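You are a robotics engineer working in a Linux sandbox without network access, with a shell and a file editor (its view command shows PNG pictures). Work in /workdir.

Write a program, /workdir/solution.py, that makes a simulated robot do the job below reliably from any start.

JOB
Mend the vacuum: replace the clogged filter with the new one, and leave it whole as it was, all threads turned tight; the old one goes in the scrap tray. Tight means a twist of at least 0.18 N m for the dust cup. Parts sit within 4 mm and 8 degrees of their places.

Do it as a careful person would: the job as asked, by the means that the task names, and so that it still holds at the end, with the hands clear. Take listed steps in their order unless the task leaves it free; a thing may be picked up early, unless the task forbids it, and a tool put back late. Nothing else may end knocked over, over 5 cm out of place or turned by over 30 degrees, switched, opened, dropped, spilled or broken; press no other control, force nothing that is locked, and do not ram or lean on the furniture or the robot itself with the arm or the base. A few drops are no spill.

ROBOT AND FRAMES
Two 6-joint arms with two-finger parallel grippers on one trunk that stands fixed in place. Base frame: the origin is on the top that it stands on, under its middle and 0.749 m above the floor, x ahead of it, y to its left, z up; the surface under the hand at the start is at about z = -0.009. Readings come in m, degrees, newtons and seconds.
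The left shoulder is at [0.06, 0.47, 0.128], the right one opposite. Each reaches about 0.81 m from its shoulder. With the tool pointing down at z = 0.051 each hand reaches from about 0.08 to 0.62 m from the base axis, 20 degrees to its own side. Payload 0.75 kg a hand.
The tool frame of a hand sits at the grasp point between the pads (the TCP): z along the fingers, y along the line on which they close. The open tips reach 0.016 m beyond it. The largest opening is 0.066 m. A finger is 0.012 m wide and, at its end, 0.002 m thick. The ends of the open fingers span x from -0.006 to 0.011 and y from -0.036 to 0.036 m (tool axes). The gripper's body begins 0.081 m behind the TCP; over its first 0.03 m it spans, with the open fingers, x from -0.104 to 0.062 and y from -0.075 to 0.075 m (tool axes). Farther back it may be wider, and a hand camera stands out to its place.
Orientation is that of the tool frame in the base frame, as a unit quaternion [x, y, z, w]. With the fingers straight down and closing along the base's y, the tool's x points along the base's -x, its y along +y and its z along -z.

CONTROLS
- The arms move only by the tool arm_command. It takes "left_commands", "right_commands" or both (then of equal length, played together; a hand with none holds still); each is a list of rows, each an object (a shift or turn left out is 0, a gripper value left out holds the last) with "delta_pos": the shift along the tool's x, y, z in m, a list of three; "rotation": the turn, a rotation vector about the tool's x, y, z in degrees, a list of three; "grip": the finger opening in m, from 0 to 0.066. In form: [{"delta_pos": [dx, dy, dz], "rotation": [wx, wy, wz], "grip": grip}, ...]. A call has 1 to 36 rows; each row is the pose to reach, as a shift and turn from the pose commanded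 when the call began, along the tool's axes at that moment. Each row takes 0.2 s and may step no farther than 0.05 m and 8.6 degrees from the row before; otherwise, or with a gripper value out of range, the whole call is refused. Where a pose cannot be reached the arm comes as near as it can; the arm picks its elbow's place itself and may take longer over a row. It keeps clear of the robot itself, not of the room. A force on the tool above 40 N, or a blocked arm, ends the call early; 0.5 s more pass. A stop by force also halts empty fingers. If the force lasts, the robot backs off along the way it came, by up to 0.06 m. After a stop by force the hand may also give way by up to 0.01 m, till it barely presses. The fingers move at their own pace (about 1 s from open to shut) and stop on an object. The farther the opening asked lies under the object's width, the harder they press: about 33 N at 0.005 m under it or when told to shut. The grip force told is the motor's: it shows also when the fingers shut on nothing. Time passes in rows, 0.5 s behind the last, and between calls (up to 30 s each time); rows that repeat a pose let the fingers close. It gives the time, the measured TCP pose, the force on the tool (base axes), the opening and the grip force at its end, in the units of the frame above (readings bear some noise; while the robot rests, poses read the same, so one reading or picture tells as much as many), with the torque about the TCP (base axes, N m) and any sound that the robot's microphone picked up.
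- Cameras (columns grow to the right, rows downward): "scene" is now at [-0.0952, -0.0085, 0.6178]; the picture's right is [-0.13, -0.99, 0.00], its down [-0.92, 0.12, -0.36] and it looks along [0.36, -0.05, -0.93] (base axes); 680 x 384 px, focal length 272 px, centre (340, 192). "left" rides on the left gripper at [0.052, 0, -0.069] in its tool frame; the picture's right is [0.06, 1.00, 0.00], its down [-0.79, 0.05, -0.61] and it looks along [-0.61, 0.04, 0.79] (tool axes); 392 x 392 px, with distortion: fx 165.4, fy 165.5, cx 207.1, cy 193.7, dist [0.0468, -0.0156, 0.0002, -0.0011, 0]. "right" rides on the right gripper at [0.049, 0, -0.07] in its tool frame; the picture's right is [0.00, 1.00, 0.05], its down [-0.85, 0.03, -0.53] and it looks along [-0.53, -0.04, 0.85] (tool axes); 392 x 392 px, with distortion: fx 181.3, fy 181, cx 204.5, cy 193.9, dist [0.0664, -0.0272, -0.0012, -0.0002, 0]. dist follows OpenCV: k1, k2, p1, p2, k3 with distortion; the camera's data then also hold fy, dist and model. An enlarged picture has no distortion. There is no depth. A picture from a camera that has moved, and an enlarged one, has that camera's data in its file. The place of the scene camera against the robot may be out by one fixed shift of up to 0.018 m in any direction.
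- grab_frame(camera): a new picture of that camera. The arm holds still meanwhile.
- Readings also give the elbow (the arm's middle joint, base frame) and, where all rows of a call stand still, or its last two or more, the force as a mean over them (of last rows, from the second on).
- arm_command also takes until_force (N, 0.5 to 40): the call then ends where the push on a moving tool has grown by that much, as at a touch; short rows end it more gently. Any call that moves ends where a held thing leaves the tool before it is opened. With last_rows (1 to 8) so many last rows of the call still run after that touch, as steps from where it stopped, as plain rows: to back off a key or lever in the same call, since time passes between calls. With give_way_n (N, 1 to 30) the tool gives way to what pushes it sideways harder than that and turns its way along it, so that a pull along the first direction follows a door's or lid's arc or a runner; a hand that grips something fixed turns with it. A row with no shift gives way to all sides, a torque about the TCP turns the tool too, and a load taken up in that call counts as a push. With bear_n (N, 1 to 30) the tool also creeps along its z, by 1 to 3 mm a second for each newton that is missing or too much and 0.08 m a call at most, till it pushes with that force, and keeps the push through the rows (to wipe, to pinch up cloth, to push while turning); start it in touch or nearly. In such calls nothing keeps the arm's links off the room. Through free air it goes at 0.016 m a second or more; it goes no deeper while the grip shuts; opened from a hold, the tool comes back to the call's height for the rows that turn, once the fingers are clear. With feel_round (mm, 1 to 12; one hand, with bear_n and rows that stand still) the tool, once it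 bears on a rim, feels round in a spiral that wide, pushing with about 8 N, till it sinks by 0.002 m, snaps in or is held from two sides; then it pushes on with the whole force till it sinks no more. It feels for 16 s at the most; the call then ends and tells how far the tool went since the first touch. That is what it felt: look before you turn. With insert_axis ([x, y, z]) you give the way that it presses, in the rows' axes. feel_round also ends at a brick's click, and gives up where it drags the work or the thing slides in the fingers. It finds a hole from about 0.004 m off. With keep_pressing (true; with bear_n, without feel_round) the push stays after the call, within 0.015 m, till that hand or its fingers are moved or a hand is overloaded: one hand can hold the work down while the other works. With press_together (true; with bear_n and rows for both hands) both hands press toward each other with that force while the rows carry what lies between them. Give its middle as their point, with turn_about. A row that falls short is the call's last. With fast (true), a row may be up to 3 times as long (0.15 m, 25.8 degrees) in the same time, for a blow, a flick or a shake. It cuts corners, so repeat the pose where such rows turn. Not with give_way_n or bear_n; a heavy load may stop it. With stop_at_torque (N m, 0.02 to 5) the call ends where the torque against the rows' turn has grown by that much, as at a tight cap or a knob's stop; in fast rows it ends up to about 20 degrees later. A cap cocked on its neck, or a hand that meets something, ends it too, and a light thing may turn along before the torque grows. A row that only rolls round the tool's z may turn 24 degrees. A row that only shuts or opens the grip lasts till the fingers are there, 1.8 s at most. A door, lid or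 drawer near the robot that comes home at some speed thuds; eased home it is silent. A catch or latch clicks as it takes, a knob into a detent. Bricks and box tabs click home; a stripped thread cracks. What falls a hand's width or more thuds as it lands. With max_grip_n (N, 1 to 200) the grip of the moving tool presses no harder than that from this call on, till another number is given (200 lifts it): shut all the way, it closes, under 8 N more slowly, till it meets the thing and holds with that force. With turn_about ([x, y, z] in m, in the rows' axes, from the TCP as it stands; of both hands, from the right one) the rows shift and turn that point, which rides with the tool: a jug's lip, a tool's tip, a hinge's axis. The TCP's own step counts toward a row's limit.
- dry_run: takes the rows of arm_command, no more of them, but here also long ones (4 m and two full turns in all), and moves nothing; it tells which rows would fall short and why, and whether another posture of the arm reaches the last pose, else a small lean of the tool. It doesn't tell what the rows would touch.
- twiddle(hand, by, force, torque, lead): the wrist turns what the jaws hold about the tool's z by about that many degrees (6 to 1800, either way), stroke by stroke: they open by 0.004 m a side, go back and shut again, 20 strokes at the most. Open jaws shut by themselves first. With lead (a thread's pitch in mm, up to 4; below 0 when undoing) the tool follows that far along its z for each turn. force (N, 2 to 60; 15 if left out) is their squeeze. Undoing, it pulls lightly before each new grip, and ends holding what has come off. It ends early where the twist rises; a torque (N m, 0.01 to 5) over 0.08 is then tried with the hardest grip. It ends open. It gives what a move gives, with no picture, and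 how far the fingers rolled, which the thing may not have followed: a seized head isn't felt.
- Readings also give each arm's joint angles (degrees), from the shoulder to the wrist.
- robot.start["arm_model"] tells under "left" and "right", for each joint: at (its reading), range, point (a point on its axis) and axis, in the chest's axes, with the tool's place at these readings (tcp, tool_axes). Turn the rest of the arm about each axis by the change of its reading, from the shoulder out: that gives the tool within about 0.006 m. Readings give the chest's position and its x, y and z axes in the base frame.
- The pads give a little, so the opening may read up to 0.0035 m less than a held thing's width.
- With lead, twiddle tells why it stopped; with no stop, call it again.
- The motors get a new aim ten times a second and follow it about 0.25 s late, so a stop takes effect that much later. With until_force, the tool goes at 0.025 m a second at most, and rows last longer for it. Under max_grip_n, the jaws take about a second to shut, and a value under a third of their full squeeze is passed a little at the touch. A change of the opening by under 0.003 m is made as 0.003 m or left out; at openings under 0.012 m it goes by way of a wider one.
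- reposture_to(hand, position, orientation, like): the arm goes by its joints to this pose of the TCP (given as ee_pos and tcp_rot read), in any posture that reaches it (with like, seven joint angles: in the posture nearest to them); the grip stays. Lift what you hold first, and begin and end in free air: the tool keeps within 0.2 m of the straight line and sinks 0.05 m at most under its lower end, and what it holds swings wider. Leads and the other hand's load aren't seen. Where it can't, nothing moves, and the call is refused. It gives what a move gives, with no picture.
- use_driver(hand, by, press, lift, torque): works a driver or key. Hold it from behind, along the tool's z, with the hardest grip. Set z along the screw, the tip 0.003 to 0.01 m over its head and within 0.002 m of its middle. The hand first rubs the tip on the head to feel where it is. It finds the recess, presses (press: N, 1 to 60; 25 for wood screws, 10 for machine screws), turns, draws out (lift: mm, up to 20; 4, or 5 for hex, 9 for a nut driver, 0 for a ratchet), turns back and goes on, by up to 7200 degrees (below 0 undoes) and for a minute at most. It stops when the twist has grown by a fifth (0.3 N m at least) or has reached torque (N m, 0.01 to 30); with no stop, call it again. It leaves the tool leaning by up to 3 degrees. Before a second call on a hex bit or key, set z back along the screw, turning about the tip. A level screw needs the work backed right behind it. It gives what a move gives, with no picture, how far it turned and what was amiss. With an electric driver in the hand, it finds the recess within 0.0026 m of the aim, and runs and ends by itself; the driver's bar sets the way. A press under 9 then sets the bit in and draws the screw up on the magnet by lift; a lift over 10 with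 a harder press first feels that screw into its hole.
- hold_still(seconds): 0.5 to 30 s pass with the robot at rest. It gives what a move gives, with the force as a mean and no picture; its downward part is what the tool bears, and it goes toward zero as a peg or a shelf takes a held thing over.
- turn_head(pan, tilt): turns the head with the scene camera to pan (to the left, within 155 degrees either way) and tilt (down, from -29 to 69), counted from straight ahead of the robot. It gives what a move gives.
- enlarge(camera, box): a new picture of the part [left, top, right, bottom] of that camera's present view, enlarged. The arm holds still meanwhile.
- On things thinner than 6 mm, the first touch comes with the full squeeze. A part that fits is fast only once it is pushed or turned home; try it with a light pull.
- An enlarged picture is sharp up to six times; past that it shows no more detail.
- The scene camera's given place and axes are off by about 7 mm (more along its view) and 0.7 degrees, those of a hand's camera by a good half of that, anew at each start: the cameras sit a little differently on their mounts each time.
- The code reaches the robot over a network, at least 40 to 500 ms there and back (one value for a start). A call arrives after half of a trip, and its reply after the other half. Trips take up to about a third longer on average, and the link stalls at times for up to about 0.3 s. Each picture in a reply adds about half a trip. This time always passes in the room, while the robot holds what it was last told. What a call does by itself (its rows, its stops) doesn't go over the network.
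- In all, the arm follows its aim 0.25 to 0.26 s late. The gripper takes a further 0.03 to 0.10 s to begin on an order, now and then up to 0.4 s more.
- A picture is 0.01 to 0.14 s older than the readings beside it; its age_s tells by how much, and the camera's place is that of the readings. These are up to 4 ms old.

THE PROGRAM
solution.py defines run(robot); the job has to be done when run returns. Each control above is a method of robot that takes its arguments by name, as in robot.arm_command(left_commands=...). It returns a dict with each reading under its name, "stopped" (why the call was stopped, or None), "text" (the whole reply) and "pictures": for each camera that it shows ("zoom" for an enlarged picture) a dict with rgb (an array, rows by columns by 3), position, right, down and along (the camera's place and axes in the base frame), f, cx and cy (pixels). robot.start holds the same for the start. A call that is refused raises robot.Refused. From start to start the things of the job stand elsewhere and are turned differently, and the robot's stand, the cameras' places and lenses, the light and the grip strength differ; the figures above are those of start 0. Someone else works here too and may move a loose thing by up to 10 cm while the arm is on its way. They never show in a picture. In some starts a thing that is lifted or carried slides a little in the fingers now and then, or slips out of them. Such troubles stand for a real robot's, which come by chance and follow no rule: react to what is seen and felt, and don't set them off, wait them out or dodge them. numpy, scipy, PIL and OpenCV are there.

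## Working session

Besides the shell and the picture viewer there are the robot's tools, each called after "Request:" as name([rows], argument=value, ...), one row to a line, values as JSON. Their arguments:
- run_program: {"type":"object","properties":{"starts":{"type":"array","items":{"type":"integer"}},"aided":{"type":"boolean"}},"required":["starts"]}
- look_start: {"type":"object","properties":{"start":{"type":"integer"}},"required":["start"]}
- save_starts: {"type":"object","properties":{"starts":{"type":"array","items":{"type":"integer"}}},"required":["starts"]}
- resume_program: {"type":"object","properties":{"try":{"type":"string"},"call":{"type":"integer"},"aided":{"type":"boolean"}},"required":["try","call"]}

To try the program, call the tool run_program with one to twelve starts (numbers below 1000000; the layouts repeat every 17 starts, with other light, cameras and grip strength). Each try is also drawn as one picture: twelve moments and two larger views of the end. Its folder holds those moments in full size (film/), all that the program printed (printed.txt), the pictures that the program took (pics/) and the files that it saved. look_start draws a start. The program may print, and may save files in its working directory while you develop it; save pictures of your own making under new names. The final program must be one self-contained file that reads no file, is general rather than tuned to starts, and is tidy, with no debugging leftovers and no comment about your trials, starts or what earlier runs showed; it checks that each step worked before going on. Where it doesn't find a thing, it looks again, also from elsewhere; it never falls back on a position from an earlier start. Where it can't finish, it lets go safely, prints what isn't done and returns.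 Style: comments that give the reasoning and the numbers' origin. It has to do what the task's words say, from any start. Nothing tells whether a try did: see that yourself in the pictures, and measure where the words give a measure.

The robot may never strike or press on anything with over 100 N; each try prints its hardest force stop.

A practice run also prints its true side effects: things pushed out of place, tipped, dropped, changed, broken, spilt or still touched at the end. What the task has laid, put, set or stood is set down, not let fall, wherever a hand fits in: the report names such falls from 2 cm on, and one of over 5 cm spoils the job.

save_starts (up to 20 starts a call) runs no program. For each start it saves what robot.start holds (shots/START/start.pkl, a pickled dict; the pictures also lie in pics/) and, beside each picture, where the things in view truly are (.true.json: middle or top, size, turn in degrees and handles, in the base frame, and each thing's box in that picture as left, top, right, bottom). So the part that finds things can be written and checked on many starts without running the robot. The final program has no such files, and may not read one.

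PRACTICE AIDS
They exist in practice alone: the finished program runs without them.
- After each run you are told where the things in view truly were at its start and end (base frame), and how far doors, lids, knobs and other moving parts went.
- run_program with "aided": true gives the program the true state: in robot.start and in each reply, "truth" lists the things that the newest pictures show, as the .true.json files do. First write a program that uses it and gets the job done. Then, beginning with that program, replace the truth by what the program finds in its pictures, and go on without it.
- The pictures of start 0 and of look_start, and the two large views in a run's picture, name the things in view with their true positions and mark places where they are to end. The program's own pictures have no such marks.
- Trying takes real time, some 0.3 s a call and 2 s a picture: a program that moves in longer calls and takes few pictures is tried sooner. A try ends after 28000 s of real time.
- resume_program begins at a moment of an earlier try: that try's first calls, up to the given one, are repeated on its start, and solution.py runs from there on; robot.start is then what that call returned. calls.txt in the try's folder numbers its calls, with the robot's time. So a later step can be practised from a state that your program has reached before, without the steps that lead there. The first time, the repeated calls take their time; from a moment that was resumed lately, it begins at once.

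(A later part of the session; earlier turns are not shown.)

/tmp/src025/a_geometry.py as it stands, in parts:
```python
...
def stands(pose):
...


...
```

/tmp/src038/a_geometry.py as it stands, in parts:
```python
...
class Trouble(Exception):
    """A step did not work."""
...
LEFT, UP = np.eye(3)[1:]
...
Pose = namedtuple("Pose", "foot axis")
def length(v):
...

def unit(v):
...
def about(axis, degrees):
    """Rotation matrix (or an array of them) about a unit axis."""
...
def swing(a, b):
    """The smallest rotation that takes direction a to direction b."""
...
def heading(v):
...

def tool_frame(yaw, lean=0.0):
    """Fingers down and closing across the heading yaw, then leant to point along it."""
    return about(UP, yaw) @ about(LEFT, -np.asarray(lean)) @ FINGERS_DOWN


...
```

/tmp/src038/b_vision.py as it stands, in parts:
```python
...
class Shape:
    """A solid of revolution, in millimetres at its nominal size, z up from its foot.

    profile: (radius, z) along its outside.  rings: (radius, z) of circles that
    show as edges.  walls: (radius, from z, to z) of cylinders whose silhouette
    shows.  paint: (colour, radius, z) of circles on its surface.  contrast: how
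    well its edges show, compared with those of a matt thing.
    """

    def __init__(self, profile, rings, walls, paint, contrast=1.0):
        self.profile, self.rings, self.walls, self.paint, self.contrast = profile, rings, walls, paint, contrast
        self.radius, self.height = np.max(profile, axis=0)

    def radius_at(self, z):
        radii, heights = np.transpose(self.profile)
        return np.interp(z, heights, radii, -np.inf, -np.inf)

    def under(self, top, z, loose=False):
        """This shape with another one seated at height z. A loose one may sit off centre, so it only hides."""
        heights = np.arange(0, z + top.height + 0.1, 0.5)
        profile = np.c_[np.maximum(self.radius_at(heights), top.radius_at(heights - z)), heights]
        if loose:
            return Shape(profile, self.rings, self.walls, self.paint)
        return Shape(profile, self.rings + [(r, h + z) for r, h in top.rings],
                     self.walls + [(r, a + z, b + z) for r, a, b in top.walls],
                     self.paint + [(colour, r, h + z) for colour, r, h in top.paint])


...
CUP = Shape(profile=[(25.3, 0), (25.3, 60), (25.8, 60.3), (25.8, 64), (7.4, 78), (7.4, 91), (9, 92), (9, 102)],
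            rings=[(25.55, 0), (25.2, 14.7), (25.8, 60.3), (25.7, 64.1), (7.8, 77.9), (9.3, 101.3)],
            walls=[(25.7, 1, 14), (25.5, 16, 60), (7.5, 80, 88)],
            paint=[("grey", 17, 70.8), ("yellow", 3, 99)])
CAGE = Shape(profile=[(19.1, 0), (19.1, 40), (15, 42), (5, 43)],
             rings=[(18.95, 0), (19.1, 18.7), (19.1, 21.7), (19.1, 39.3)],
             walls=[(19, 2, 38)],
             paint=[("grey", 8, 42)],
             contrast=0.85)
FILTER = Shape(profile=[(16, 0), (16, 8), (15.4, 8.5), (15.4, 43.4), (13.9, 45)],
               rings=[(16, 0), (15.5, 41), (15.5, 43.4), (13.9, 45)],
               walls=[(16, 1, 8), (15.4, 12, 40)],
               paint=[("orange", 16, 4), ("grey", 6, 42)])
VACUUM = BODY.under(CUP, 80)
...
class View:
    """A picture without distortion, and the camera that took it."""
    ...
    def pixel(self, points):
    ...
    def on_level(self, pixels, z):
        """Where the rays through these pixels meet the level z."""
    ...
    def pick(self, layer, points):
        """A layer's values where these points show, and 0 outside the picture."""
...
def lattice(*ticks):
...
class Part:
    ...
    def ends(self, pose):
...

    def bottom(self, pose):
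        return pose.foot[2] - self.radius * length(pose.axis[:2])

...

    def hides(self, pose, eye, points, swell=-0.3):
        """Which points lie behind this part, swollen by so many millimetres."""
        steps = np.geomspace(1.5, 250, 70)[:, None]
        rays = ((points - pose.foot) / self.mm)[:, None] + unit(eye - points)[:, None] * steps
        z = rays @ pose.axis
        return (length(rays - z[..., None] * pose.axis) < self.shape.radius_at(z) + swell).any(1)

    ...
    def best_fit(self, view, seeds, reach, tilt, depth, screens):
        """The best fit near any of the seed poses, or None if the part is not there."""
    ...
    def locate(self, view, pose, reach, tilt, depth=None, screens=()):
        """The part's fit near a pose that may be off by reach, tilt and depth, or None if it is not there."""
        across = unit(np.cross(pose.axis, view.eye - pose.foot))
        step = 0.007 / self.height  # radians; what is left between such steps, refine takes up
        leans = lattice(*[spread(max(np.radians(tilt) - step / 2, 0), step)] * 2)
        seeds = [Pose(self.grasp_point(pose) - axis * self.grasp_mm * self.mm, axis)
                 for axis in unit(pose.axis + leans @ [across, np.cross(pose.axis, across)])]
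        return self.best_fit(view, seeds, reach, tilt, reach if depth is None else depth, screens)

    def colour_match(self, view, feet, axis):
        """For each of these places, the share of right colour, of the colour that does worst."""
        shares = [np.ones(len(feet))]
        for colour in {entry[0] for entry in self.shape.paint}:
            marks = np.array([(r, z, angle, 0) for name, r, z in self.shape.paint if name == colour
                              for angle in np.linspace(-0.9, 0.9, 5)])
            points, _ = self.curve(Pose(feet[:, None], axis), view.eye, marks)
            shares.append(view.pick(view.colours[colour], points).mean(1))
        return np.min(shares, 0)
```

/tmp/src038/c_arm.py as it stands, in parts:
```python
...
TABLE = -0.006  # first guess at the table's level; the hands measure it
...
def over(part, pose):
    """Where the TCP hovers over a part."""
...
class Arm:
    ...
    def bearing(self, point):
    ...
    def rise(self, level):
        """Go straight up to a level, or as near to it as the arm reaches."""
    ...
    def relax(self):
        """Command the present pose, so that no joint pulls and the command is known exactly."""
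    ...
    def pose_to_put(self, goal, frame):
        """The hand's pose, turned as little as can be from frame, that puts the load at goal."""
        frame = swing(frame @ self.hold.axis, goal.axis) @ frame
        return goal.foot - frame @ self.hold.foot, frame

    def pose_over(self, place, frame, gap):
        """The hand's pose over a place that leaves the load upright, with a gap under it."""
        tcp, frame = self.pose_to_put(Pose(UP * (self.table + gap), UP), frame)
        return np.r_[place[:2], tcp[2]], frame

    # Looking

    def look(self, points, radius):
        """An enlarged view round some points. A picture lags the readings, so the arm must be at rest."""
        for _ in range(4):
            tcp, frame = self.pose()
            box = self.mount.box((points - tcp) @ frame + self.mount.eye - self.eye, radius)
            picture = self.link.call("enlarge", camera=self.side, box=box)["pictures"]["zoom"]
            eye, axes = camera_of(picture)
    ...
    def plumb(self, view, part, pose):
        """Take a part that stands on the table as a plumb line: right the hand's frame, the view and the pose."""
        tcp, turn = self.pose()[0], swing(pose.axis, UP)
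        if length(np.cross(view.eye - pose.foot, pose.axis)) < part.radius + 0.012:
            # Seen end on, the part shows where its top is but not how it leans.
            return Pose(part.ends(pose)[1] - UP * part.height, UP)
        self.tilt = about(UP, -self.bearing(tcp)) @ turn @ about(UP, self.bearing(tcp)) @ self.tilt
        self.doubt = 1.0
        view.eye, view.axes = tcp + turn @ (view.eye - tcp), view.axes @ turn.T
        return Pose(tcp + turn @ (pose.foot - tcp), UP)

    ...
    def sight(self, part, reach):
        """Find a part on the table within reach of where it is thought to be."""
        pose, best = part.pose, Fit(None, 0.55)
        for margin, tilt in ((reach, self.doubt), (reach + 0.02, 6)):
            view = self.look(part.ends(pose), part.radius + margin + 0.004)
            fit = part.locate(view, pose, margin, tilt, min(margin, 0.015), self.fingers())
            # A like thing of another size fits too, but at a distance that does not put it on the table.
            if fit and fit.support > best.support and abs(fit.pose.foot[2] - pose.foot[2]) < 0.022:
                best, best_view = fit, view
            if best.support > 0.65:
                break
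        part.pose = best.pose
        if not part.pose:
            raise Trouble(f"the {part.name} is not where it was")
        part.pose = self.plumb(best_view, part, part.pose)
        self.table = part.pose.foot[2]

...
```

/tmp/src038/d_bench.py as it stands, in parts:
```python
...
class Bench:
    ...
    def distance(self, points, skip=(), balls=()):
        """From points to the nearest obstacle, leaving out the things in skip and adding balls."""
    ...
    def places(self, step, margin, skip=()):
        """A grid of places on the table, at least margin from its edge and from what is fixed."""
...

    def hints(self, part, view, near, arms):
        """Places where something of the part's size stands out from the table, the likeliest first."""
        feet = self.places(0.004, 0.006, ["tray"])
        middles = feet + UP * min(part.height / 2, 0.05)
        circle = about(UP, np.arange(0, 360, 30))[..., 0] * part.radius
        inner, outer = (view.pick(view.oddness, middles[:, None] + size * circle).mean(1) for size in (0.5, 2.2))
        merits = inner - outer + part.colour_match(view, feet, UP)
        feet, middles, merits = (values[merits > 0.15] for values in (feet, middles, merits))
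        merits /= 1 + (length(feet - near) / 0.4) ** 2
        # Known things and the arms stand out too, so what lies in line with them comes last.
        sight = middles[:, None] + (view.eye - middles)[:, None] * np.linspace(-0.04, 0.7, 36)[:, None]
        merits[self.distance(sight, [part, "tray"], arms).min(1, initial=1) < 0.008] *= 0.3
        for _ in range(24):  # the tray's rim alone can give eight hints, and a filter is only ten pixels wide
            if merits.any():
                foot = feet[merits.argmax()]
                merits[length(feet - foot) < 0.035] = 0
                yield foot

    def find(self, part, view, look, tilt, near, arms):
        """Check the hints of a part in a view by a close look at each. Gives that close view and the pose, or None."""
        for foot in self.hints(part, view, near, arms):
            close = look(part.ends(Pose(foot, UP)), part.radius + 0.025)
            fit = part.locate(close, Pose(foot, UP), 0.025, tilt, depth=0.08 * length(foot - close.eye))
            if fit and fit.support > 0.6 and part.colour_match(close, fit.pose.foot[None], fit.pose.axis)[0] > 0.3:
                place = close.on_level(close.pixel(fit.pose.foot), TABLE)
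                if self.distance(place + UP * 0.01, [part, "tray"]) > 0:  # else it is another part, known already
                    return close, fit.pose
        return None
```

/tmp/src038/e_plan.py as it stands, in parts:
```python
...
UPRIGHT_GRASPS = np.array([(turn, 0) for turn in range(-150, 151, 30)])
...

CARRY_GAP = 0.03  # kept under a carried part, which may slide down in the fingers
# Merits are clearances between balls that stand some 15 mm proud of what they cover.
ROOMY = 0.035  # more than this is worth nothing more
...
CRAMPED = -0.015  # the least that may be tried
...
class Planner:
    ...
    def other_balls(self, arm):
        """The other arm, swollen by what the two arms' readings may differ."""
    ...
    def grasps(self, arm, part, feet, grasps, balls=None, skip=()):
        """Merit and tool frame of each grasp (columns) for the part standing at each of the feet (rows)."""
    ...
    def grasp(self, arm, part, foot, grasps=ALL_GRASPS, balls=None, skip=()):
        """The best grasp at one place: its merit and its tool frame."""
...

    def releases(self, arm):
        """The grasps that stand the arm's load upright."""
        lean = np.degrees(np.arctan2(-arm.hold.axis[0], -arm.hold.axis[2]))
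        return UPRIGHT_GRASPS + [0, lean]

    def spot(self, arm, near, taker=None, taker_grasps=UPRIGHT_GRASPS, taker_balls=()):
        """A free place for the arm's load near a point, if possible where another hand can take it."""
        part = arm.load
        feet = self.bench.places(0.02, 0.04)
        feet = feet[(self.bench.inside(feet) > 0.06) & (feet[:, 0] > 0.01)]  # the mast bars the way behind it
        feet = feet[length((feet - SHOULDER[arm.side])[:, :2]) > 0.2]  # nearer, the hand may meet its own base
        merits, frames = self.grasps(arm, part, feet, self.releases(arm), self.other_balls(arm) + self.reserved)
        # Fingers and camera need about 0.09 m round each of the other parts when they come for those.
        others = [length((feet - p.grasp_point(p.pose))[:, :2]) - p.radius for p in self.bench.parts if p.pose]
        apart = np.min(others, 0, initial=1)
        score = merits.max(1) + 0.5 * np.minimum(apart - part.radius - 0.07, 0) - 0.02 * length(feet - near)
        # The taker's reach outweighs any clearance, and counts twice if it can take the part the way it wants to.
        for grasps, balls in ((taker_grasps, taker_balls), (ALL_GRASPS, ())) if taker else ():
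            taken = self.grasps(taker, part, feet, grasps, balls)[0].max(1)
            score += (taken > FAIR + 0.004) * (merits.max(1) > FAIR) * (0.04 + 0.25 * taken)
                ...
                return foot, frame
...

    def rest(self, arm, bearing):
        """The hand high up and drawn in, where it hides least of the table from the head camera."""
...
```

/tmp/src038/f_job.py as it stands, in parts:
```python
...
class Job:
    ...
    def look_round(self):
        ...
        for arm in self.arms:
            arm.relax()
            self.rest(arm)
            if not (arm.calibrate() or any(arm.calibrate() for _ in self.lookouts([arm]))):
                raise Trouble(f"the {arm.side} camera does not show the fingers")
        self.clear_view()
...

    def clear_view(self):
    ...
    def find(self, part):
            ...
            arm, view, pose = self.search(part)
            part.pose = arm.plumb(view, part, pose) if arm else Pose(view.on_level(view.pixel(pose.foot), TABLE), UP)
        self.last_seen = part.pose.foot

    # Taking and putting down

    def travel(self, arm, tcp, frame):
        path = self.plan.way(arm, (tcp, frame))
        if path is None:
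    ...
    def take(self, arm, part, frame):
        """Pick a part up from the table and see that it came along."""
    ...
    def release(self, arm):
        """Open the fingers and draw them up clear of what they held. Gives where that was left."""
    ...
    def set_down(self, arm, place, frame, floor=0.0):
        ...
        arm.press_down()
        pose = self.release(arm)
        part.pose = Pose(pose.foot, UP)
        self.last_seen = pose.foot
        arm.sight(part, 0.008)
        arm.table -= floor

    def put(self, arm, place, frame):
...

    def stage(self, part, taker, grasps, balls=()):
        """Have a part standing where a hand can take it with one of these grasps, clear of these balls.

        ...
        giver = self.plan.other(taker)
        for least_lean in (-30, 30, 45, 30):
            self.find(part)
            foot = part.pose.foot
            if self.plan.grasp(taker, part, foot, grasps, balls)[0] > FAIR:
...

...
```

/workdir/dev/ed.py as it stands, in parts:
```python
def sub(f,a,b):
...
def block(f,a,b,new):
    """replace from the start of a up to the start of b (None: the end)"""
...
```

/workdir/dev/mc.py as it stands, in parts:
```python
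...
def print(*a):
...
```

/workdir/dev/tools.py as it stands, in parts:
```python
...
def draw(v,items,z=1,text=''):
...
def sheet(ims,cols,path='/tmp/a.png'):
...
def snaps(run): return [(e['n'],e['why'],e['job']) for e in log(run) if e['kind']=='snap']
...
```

View /tmp/m324.png

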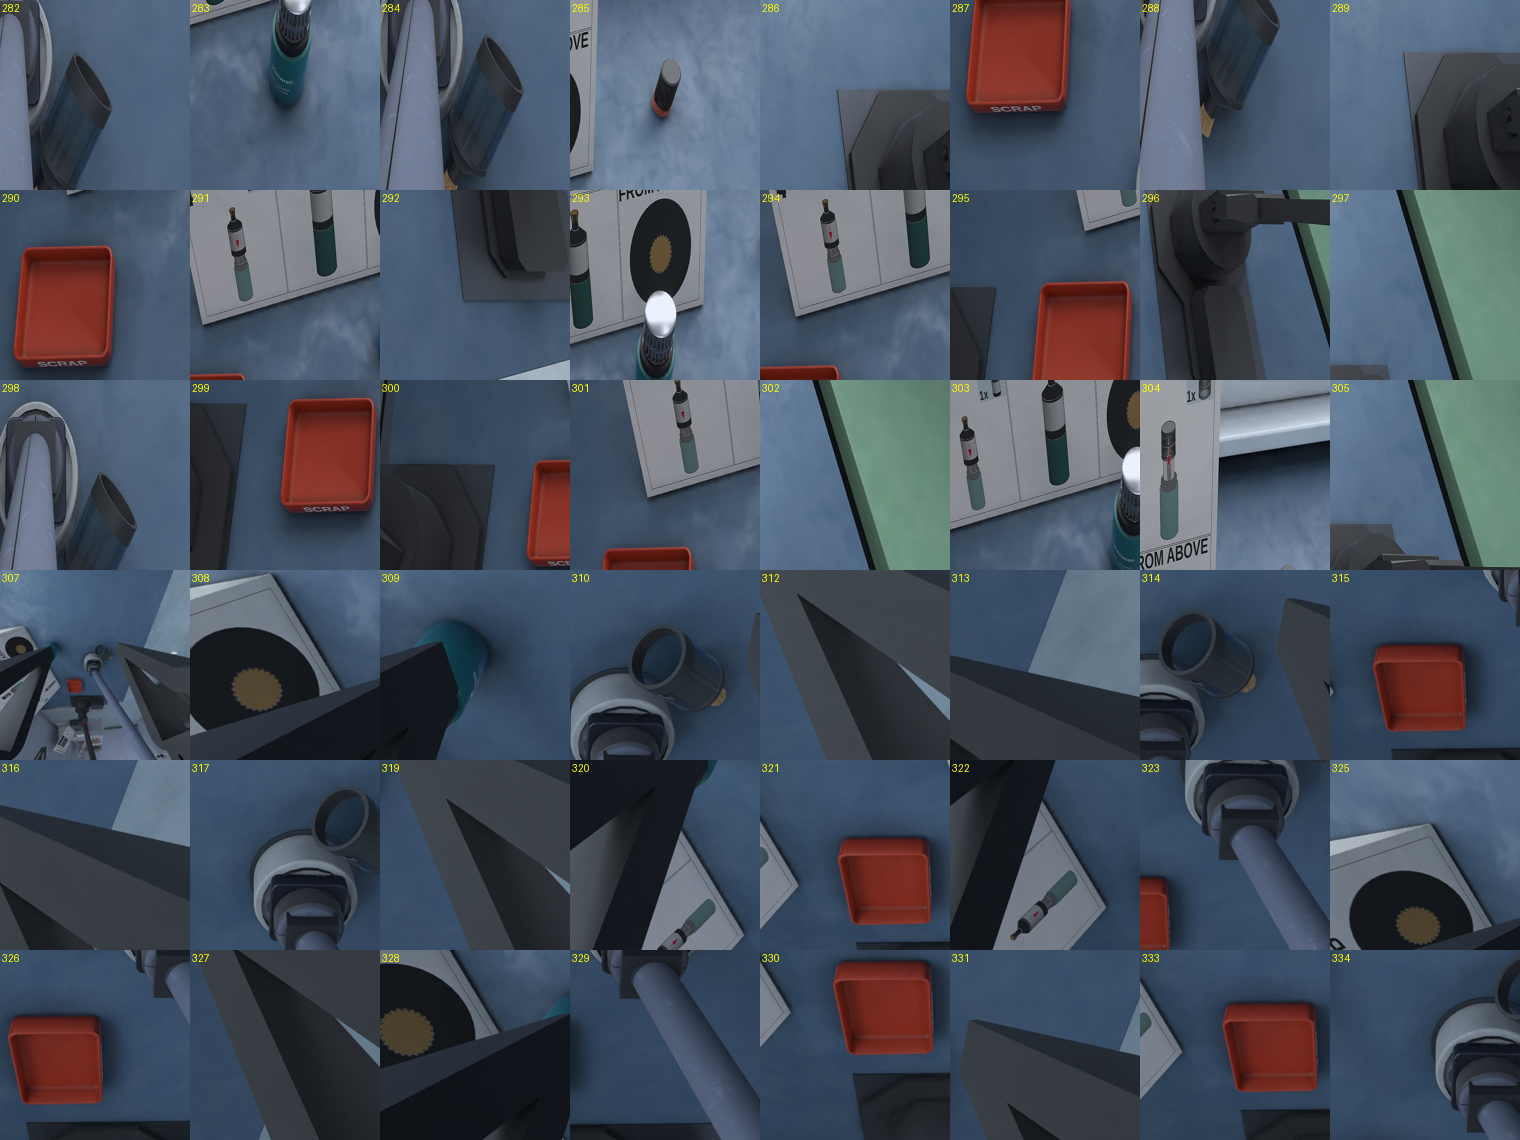

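```bash
cd /workdir
python - <<'E'
exec(open('/workdir/dev/ed.py').read())
f='src/a_geometry.py'
sub(f,'''def tool_frame(yaw''','''def stands(pose):
    return pose.axis[2] > 0.7


def settled(pose):
    """What a pose comes to on the table: a part that stands at all stands upright."""
    return Pose(pose.foot, UP) if stands(pose) else pose


def tool_frame(yaw''')
sub(f,'''    well its edges show, compared with those of a matt thing.
    """

    def __init__(self, profile, rings, walls, paint, contrast=1.0):
        self.profile, self.rings, self.walls, self.paint, self.contrast = profile, rings, walls, paint, contrast
''','''    well its edges show, compared with those of a matt thing.  dips: the angles
    below level at which it can lie once it has fallen over.
    """

    def __init__(self, profile, rings, walls, paint, contrast=1.0, dips=()):
        self.profile, self.rings, self.walls, self.paint = profile, rings, walls, paint
        self.contrast, self.dips = contrast, dips
''')
sub(f,'''("yellow", 3, 99)])''','''("yellow", 3, 99)],
            dips=(0, 24))  # on its wall, or on its shoulder and its brush''')
sub(f,'''contrast=0.85)''','''contrast=0.85,
             dips=(0,))''')
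sub(f,'''("grey", 6, 42)])''','''("grey", 6, 42)],
               dips=(0,))''')

f='src/b_vision.py'
block(f,'    def bottom(self, pose):','    def hides(self','''    def levels(self, pose):
        """The heights of the lowest and highest points of each circle of its profile."""
        radii, z = np.maximum(self.shape.profile, 0).T * self.mm
        return pose.foot[2] + z * pose.axis[2] + np.outer([-1, 1], radii) * length(pose.axis[:2])

    def bottom(self, pose):
        return self.levels(pose).min()

    def top(self, pose):
        return self.levels(pose).max()

    def grasp_point(self, pose):
        """Where the TCP goes: on its axis, but at least 0.02 m up, so that the fingertips clear the table."""
        point = pose.foot + pose.axis * self.grasp_mm * self.mm
        return np.r_[point[:2], max(point[2], self.bottom(pose) + 0.02)]

    def resting(self, place, axis):
        """The pose with this axis that has its middle over a place and its lowest point level with it."""
        foot = -axis * self.height / 2
        return Pose(place + foot - UP * self.bottom(Pose(foot, axis)), axis)

''')
sub(f,'''Pose(self.grasp_point(pose) - axis * self.grasp_mm * self.mm, axis)''','''Pose(pose.foot + (pose.axis - axis) * self.grasp_mm * self.mm, axis)''')
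sub(f,'''    def colour_match(self''','''    def locate_fallen(self, view, place, reach, depth):
        """The part's fit as it lies, turned any way, near a place, or None if it is not there."""
        seeds = [self.resting(place, about(UP, yaw) @ about(LEFT, 90 + dip) @ UP)
                 for yaw, dip in lattice(np.arange(0, 360, 10), self.shape.dips)]
        return self.best_fit(view, seeds, reach, 5, depth, ())

    def colour_match(self''')

f='src/c_arm.py'
block(f,'    def pose_over(self','    # Looking','''    def pose_over(self, place, frame, gap):
        """The hand's pose over a place that leaves the load upright, or else level, with a gap under it."""
        axis = frame @ self.hold.axis
        axis = UP if stands(Pose(place, axis)) else unit(axis * [1, 1, 0])
        tcp, frame = self.pose_to_put(self.load.resting(UP * (self.table + gap), axis), frame)
        return np.r_[place[:2], tcp[2]], frame

''')
sub(f,'''        tcp, turn = self.pose()[0], swing(pose.axis, UP)
''','''        if not stands(pose):
            return pose
        tcp, turn = self.pose()[0], swing(pose.axis, UP)
''')
sub(f,'self.table = part.pose.foot[2]','self.table = part.bottom(part.pose)')

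f='src/d_bench.py'
block(f,'    def hints(self','        feet, middles, merits = ','''    def hints(self, part, view, near, arms, fallen):
        """Places where something of the part's size stands out from the table, the likeliest first."""
        feet = self.places(0.004, 0.006, ["tray"])
        middles = feet + UP * (part.radius if fallen else min(part.height / 2, 0.05))
        circle = about(UP, np.arange(0, 360, 30))[..., 0] * part.radius
        inner, outer = (view.pick(view.oddness, middles[:, None] + size * circle).mean(1) for size in (0.5, 2.2))
        merits = inner - outer + (0 if fallen else part.colour_match(view, feet, UP))
''')
block(f,'    def find(self',None,'''    def find(self, part, view, look, tilt, near, arms):
        """Check the hints of a part in a view by a close look at each. Gives that close view and the pose, or None."""
        for fallen in (False, True) if part.shape.dips else (False,):
            for foot in self.hints(part, view, near, arms, fallen):
                depth = 0.08 * length(foot - view.eye)
                if fallen:
                    close = look(np.array([foot + UP * part.radius]), part.height / 2 + 0.03)
                    fit = part.locate_fallen(close, foot, 0.03, depth * (tilt > 1))
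                else:
                    close = look(part.ends(Pose(foot, UP)), part.radius + 0.025)
                    fit = part.locate(close, Pose(foot, UP), 0.025, tilt, depth)
                if fit and fit.support > 0.6 and part.colour_match(close, fit.pose.foot[None], fit.pose.axis)[0] > 0.3:
                    place = close.on_level(close.pixel(fit.pose.foot), TABLE)
                    if self.distance(place + UP * 0.01, [part, "tray"]) > 0:  # else it is another part, known already
                        return close, fit.pose
        return None
''')

f='src/e_plan.py'
sub(f,'''CARRY_GAP = 0.03''','''# A fallen part is taken with this lean and stood up with 90 degrees more. Leaning farther,
# the hand's bracket would meet the table at the first, or its camera at the second.
RIGHTING_LEAN = -40

CARRY_GAP = 0.03''')
block(f,'    def releases(self','    def spot(self','''    def fallen_grasp(self, arm, part):
        """The best grasp across a fallen part: whether it is too steep to stand it up, its merit and its frame."""
        foot = part.grasp_point(part.pose) - UP * part.grasp_mm * part.mm
        turns = (heading(part.pose.axis) - arm.bearing(foot) + np.array([180, 0])) % 360 - 180
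        merit, frame = self.grasp(arm, part, foot, lattice(turns[:1], [RIGHTING_LEAN]), ())
        if merit > -0.01 and part.pose.axis[2] > -0.2:
            return merit + 2 * ROOMY, frame
        return self.grasp(arm, part, foot, lattice(turns, [-30, -15, 0, 15]), ())

    def releases(self, arm, feet):
        """Merits and tool frames for standing the arm's load at these feet.

        A load that lies across the fingers is laid down instead, so that it can be taken for standing up.
        """
        balls = self.other_balls(arm) + self.reserved
        lean = np.degrees(np.arctan2(-arm.hold.axis[0], -arm.hold.axis[2]))
        if RIGHTING_LEAN - 8 < lean < RIGHTING_LEAN + 98:
            return self.grasps(arm, arm.load, feet, UPRIGHT_GRASPS + [0, lean], balls)
        merits, frames = self.grasps(arm, arm.load, feet, UPRIGHT_GRASPS + [0, lean - 90 * np.sign(lean)], balls)
        later = self.grasps(arm, arm.load, feet, UPRIGHT_GRASPS + [180 * (lean < 0), RIGHTING_LEAN], balls)[0]
        return np.minimum(merits, later), frames

''')
sub(f,'''self.grasps(arm, part, feet, self.releases(arm), self.other_balls(arm) + self.reserved)''','''self.releases(arm, feet)''')

f='src/f_job.py'
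sub(f,'''            arm.relax()
            self.rest(arm)
''','''            arm.relax()
            arm.rise(0.32)  # a hand may start right beside the leaflet's top edge
            self.rest(arm)
''')
sub(f,'''            part.pose = arm.plumb(view, part, pose) if arm else Pose(view.on_level(view.pixel(pose.foot), TABLE), UP)
''','''            if arm:
                part.pose = arm.plumb(view, part, pose)
            else:  # from as far as the head, the table tells the distance better than the part's size does
                pose = settled(pose)
                level = TABLE + pose.foot[2] - part.bottom(pose)
                part.pose = Pose(view.on_level(view.pixel(pose.foot), level), pose.axis)
''')
sub(f,'''        pose = self.release(arm)
        part.pose = Pose(pose.foot, UP)
        self.last_seen = pose.foot
''','''        part.pose = settled(self.release(arm))
        self.last_seen = part.pose.foot
''')
sub(f,'''    def stage(self''','''    def stand_up(self, part):
        """Find a part, and stand it up if it has fallen over. That takes two moves where it lies awkwardly."""
        for _ in range(5):
            self.find(part)
            if stands(part.pose):
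                return
            merit, frame, arm = max(((*self.plan.fallen_grasp(arm, part), arm) for arm in self.arms),
                                    key=lambda choice: choice[0])
            if merit < CRAMPED:
                break
            self.clear_view()
            self.take(arm, part, frame)
            self.put(arm, *self.plan.spot(arm, self.last_seen))
        raise Trouble(f"the {part.name} has fallen over and cannot be stood up")

    def stage(self''')
sub(f,'''        for least_lean in (-30, 30, 45, 30):
            self.find(part)
''','''        for least_lean in (-30, 30, 45, 30):
            self.stand_up(part)
''')
E
tail -5 src/d_bench.py; head -5 src/e_plan.py; tail -4 /tmp/src038/d_bench.py | cat -A | cut -c1-40; ./build.sh
cat > /tmp/t1.py <<'E'
exec(open('/workdir/dev/tools.py').read())
from PIL import Image
import os
j=[pickle.loads(x) for n,w,x in snaps('039_start324') if 'install' in w and 'cup' in w][0]
def pic(n,cam='zoom'):
    d=json.load(open(f'/workdir/runs/038_start324/pics/{n:03d}_{cam}.json')); d['rgb']=np.array(Image.open(f'/workdir/runs/038_start324/pics/{n:03d}_{cam}.png').convert('RGB')); return d
ims=[]
for n in range(282,306):
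    v=View(pic(n),j.bench.view.eye,j.bench.view.axes); txt=str(n); items=[]
    for part,sh in ((j.cup,CUP),(j.cage,CAGE),(j.new,FILTER)):
        part.shape=sh
        place=v.on_level(v.size/2,TABLE+part.radius)-UP*part.radius
        t=time.time(); fit=part.locate_fallen(v,place,0.03,0)
        if fit:
            c=part.colour_match(v,fit.pose.foot[None],fit.pose.axis)[0]
            print(n,part.name,round(fit.support,2),c,fit.pose,round(part.bottom(fit.pose),3),round(time.time()-t,1)); items.append((part,fit.pose,()))
    ims.append(cv2.resize(draw(v,items,1,txt),(260,260)))
sheet(ims,6)
E
python /tmp/t1.py
```

```text
                if self.distance(place + UP * 0.01, [part, "tray"]) > 0:  # else it is another part, known already
                    return close, fit.pose
        return None


# ---------------------------------------------------------------- planning

# Joint ranges that keep clear of the stops, of a stretched elbow (which shakes)
# and of a straight wrist (where the forearm would spin).
JOINTS_FROM_ABOVE = np.array([[-165, -98, 48, -80, 12, -165], [165, 66, 166, 80, 122, 165]])
                    return close, fit.po
        return None$
$
$
1866 solution.pyTraceback (most recent call last):
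  File "<stdin>", line 13, in <module>
  File "<string>", line 2, in sub
AssertionError: ('/workdir/src/a_geometry.py', '    well its edges show, compared with those of a matt thing.\n    """\n\n    def __init__(self, profile, rings, walls, paint, contrast=1.0):\n        self.profile, self.rings, self.walls, self.paint, self.contrast = profile, rings, walls, paint, contrast\n', 0)
Traceback (most recent call last):
  File "/tmp/t1.py", line 13, in <module>
    t=time.time(); fit=part.locate_fallen(v,place,0.03,0)
                       ^^^^^^^^^^^^^^^^^^
AttributeError: 'Part' object has no attribute 'locate_fallen'
```

View /tmp/a.png

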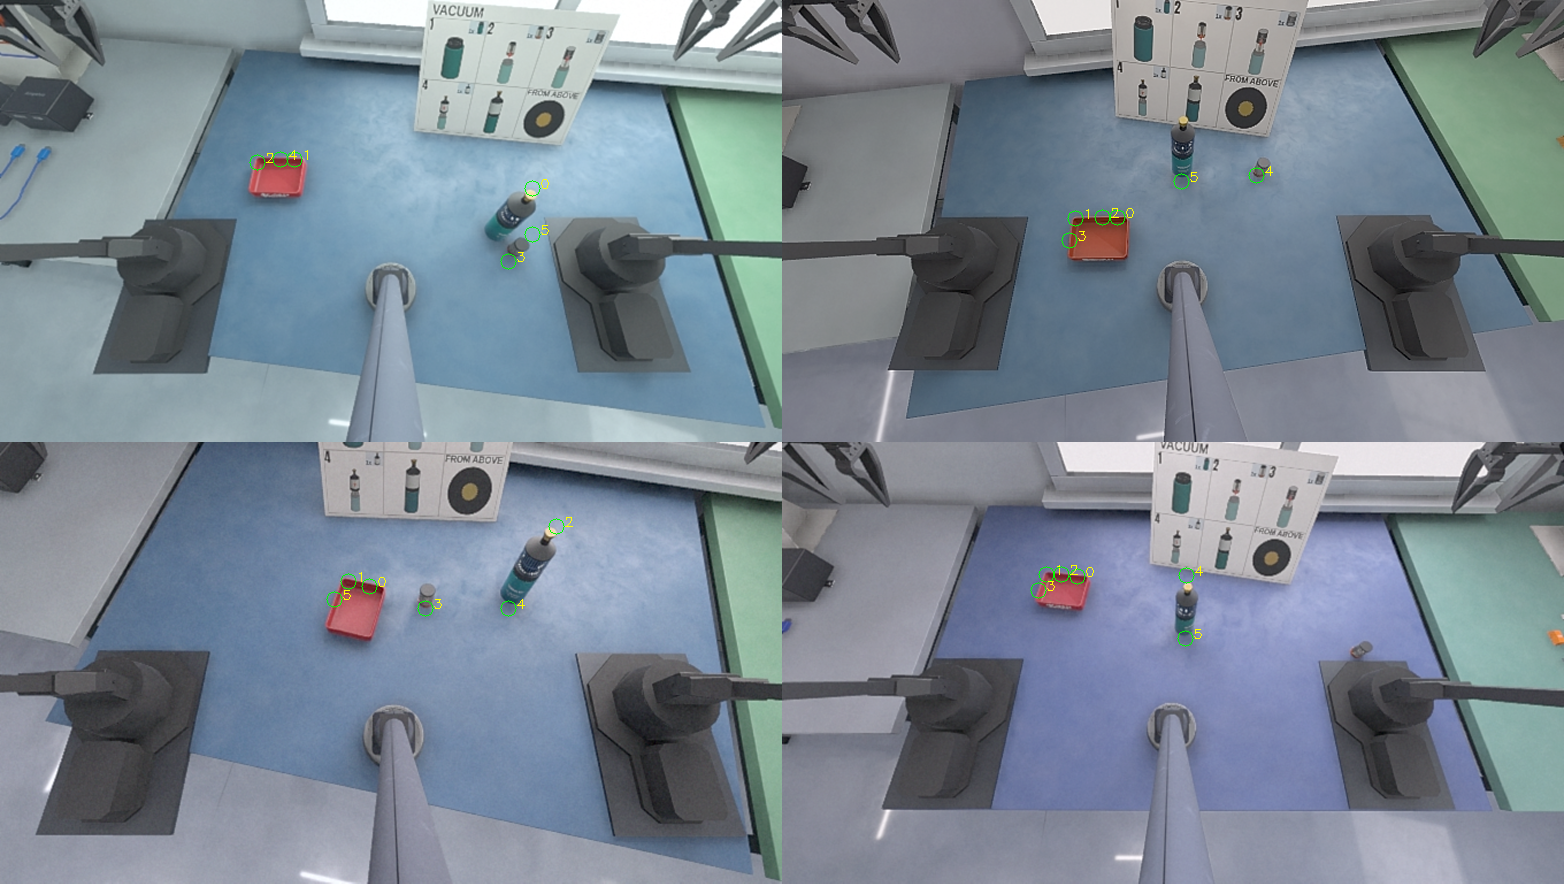

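```bash
cd /workdir; rm -r src; cp -r /tmp/src038 src; for f in src/*; do echo $f; grep -n "^class\|^# ------" $f; done
```

```text
src/a_geometry.py
24:class Trouble(Exception):
28:# ---------------------------------------------------------------- geometry
src/b_vision.py
1:# ---------------------------------------------------------------- the parts
3:class Shape:
52:# ---------------------------------------------------------------- seeing
60:class View:
233:class Part:
src/c_arm.py
1:# ---------------------------------------------------------------- the arms
27:class Link:
60:class Arm:
src/d_bench.py
1:# ---------------------------------------------------------------- the bench
39:class Bench:
src/e_plan.py
1:# ---------------------------------------------------------------- planning
42:class Planner:
src/f_job.py
1:# ---------------------------------------------------------------- the job
18:class Job:
```

```bash
cd /workdir; cat > /tmp/edit1.py <<'E'
exec(open('/workdir/dev/ed.py').read())
f='src/a_geometry.py'
sub(f,'''def tool_frame(yaw''','''def stands(pose):
    return pose.axis[2] > 0.7


def settled(pose):
    """What a pose comes to on the table: a part that stands at all stands upright."""
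    return Pose(pose.foot, UP) if stands(pose) else pose


def tool_frame(yaw''')
f='src/b_vision.py'
sub(f,'''    well its edges show, compared with those of a matt thing.
    """

    def __init__(self, profile, rings, walls, paint, contrast=1.0):
        self.profile, self.rings, self.walls, self.paint, self.contrast = profile, rings, walls, paint, contrast
''','''    well its edges show, compared with those of a matt thing.  dips: the angles
    below level at which it can lie once it has fallen over.
    """

    def __init__(self, profile, rings, walls, paint, contrast=1.0, dips=()):
        self.profile, self.rings, self.walls, self.paint = profile, rings, walls, paint
        self.contrast, self.dips = contrast, dips
''')
sub(f,'''("yellow", 3, 99)])''','''("yellow", 3, 99)],
            dips=(0, 24))  # on its wall, or on its shoulder and its brush''')
sub(f,'''contrast=0.85)''','''contrast=0.85,
             dips=(0,))''')
sub(f,'''("grey", 6, 42)])''','''("grey", 6, 42)],
               dips=(0,))''')

block(f,'    def bottom(self, pose):','    def hides(self','''    def levels(self, pose):
        """The heights of the lowest and highest points of each circle of its profile."""
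        radii, z = np.maximum(self.shape.profile, 0).T * self.mm
        return pose.foot[2] + z * pose.axis[2] + np.outer([-1, 1], radii) * length(pose.axis[:2])

    def bottom(self, pose):
        return self.levels(pose).min()

    def top(self, pose):
        return self.levels(pose).max()

    def grasp_point(self, pose):
        """Where the TCP goes: on its axis, but at least 0.02 m up, so that the fingertips clear the table."""
        point = pose.foot + pose.axis * self.grasp_mm * self.mm
        return np.r_[point[:2], max(point[2], self.bottom(pose) + 0.02)]

    def resting(self, place, axis):
        """The pose with this axis that has its middle over a place and its lowest point level with it."""
        foot = -axis * self.height / 2
        return Pose(place + foot - UP * self.bottom(Pose(foot, axis)), axis)

''')
sub(f,'''Pose(self.grasp_point(pose) - axis * self.grasp_mm * self.mm, axis)''','''Pose(pose.foot + (pose.axis - axis) * self.grasp_mm * self.mm, axis)''')
sub(f,'''    def colour_match(self''','''    def locate_fallen(self, view, place, reach, depth):
        """The part's fit as it lies, turned any way, near a place, or None if it is not there."""
        seeds = [self.resting(place, about(UP, yaw) @ about(LEFT, 90 + dip) @ UP)
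                 for yaw, dip in lattice(np.arange(0, 360, 10), self.shape.dips)]
        return self.best_fit(view, seeds, reach, 5, depth, ())

    def colour_match(self''')

f='src/c_arm.py'
block(f,'    def pose_over(self','    # Looking','''    def pose_over(self, place, frame, gap):
        """The hand's pose over a place that leaves the load upright, or else level, with a gap under it."""
        axis = frame @ self.hold.axis
        axis = UP if stands(Pose(place, axis)) else unit(axis * [1, 1, 0])
        tcp, frame = self.pose_to_put(self.load.resting(UP * (self.table + gap), axis), frame)
        return np.r_[place[:2], tcp[2]], frame

''')
sub(f,'''        tcp, turn = self.pose()[0], swing(pose.axis, UP)
''','''        if not stands(pose):
            return pose
        tcp, turn = self.pose()[0], swing(pose.axis, UP)
''')
sub(f,'self.table = part.pose.foot[2]','self.table = part.bottom(part.pose)')

f='src/d_bench.py'
block(f,'    def hints(self','        feet, middles, merits = ','''    def hints(self, part, view, near, arms, fallen):
        """Places where something of the part's size stands out from the table, the likeliest first."""
        feet = self.places(0.004, 0.006, ["tray"])
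        middles = feet + UP * (part.radius if fallen else min(part.height / 2, 0.05))
        circle = about(UP, np.arange(0, 360, 30))[..., 0] * part.radius
        inner, outer = (view.pick(view.oddness, middles[:, None] + size * circle).mean(1) for size in (0.5, 2.2))
        merits = inner - outer + (0 if fallen else part.colour_match(view, feet, UP))
''')
block(f,'    def find(self',None,'''    def find(self, part, view, look, tilt, near, arms):
        """Check the hints of a part in a view by a close look at each. Gives that close view and the pose, or None."""
        for fallen in (False, True) if part.shape.dips else (False,):
            for foot in self.hints(part, view, near, arms, fallen):
                depth = 0.08 * length(foot - view.eye)
                if fallen:
                    close = look(np.array([foot + UP * part.radius]), part.height / 2 + 0.03)
                    fit = part.locate_fallen(close, foot, 0.03, depth * (tilt > 1))
                else:
                    close = look(part.ends(Pose(foot, UP)), part.radius + 0.025)
                    fit = part.locate(close, Pose(foot, UP), 0.025, tilt, depth)
                if fit and fit.support > 0.6 and part.colour_match(close, fit.pose.foot[None], fit.pose.axis)[0] > 0.3:
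                    place = close.on_level(close.pixel(fit.pose.foot), TABLE)
                    if self.distance(place + UP * 0.01, [part, "tray"]) > 0:  # else it is another part, known already
                        return close, fit.pose
        return None


''')

f='src/e_plan.py'
sub(f,'''CARRY_GAP = 0.03''','''# A fallen part is taken with this lean and stood up with 90 degrees more. Leaning farther,
# the hand's bracket would meet the table at the first, or its camera at the second.
RIGHTING_LEAN = -40

CARRY_GAP = 0.03''')
block(f,'    def releases(self','    def spot(self','''    def fallen_grasp(self, arm, part):
        """The best grasp across a fallen part: its merit and its tool frame."""
        foot = part.grasp_point(part.pose) - UP * part.grasp_mm * part.mm
        turns = (heading(part.pose.axis) - arm.bearing(foot) + np.array([180, 0])) % 360 - 180
        merit, frame = self.grasp(arm, part, foot, lattice(turns[:1], [RIGHTING_LEAN]), ())
        if merit > -0.01 and part.pose.axis[2] > -0.2:
            return merit + 2 * ROOMY, frame
        return self.grasp(arm, part, foot, lattice(turns, [-30, -15, 0, 15]), ())

    def releases(self, arm, feet):
        """Merits and tool frames for standing the arm's load at these feet.

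        A load that lies across the fingers is laid down instead, so that it can be taken for standing up.
        """
        balls = self.other_balls(arm) + self.reserved
        lean = np.degrees(np.arctan2(-arm.hold.axis[0], -arm.hold.axis[2]))
        if RIGHTING_LEAN - 8 < lean < RIGHTING_LEAN + 98:
            return self.grasps(arm, arm.load, feet, UPRIGHT_GRASPS + [0, lean], balls)
        merits, frames = self.grasps(arm, arm.load, feet, UPRIGHT_GRASPS + [0, lean - 90 * np.sign(lean)], balls)
        later = self.grasps(arm, arm.load, feet, UPRIGHT_GRASPS + [180 * (lean < 0), RIGHTING_LEAN], balls)[0]
        return np.minimum(merits, later), frames

''')
sub(f,'''self.grasps(arm, part, feet, self.releases(arm), self.other_balls(arm) + self.reserved)''','''self.releases(arm, feet)''')

f='src/f_job.py'
sub(f,'''            arm.relax()
            self.rest(arm)
''','''            arm.relax()
            arm.rise(0.32)  # a hand may start right beside the leaflet's top edge
            self.rest(arm)
''')
sub(f,'''            part.pose = arm.plumb(view, part, pose) if arm else Pose(view.on_level(view.pixel(pose.foot), TABLE), UP)
''','''            if arm:
                part.pose = arm.plumb(view, part, pose)
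            else:  # from as far as the head, the table tells the distance better than the part's size does
                pose = settled(pose)
                level = TABLE + pose.foot[2] - part.bottom(pose)
                part.pose = Pose(view.on_level(view.pixel(pose.foot), level), pose.axis)
''')
sub(f,'''        pose = self.release(arm)
        part.pose = Pose(pose.foot, UP)
        self.last_seen = pose.foot
''','''        part.pose = settled(self.release(arm))
        self.last_seen = part.pose.foot
''')
sub(f,'''    def stage(self''','''    def stand_up(self, part):
        """Find a part, and stand it up if it has fallen over. That takes two moves where it lies awkwardly."""
        for _ in range(5):
            self.find(part)
            if stands(part.pose):
                return
            merit, frame, arm = max(((*self.plan.fallen_grasp(arm, part), arm) for arm in self.arms),
                                    key=lambda choice: choice[0])
            if merit < CRAMPED:
                break
            self.clear_view()
            self.take(arm, part, frame)
            self.put(arm, *self.plan.spot(arm, self.last_seen))
        raise Trouble(f"the {part.name} has fallen over and cannot be stood up")

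    def stage(self''')
sub(f,'''        for least_lean in (-30, 30, 45, 30):
            self.find(part)
''','''        for least_lean in (-30, 30, 45, 30):
            self.stand_up(part)
''')
E
python /tmp/edit1.py && ./build.sh && python /tmp/t1.py
```

```text
1940 solution.py
282 new filter 0.54 0.0 Pose(foot=array([-0.0361, -0.105 , -0.0104]), axis=array([0.6305, 0.7754, 0.0359])) -0.028 1.3
284 dust cup 0.76 0.0 Pose(foot=array([-0.0154, -0.0974,  0.045 ]), axis=array([-0.6979,  0.6017, -0.3885])) -0.007 2.0
284 cage 0.53 1.0 Pose(foot=array([-0.0329, -0.0597, -0.0155]), axis=array([0.635 , 0.7724, 0.0139])) -0.036 0.7
284 new filter 0.55 0.0 Pose(foot=array([-0.0421, -0.1014,  0.023 ]), axis=array([0.6309, 0.775 , 0.0369])) 0.006 1.3
288 dust cup 0.74 1.0 Pose(foot=array([-0.0155, -0.0974,  0.045 ]), axis=array([-0.696 ,  0.6016, -0.3919])) -0.008 1.6
288 new filter 0.48 0.0 Pose(foot=array([-0.0277, -0.0599,  0.018 ]), axis=array([-0.6677, -0.7426,  0.0529])) 0.001 0.9
291 cage 0.46 1.0 Pose(foot=array([0.2677, 0.0977, 0.0246]), axis=array([-0.1867,  0.9823, -0.0123])) 0.004 0.9
291 new filter 0.51 0.0 Pose(foot=array([0.2588, 0.1427, 0.0158]), axis=array([ 0.2398, -0.9702, -0.0332])) -0.002 1.2
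298 new filter 0.55 0.0 Pose(foot=array([-0.0363, -0.1048, -0.0094]), axis=array([0.6306, 0.7753, 0.0358])) -0.027 1.3
301 cage 0.46 1.0 Pose(foot=array([0.2557, 0.194 , 0.0181]), axis=array([ 0.2259, -0.9741, -0.0044])) -0.003 0.9
303 cage 0.49 1.0 Pose(foot=array([0.2841, 0.0173, 0.0302]), axis=array([-0.1259,  0.9915, -0.0337])) 0.008 0.9
303 new filter 0.5 0.0 Pose(foot=array([0.2667, 0.0477, 0.0337]), axis=array([-0.1767,  0.9843,  0.0002])) 0.016 1.3
```

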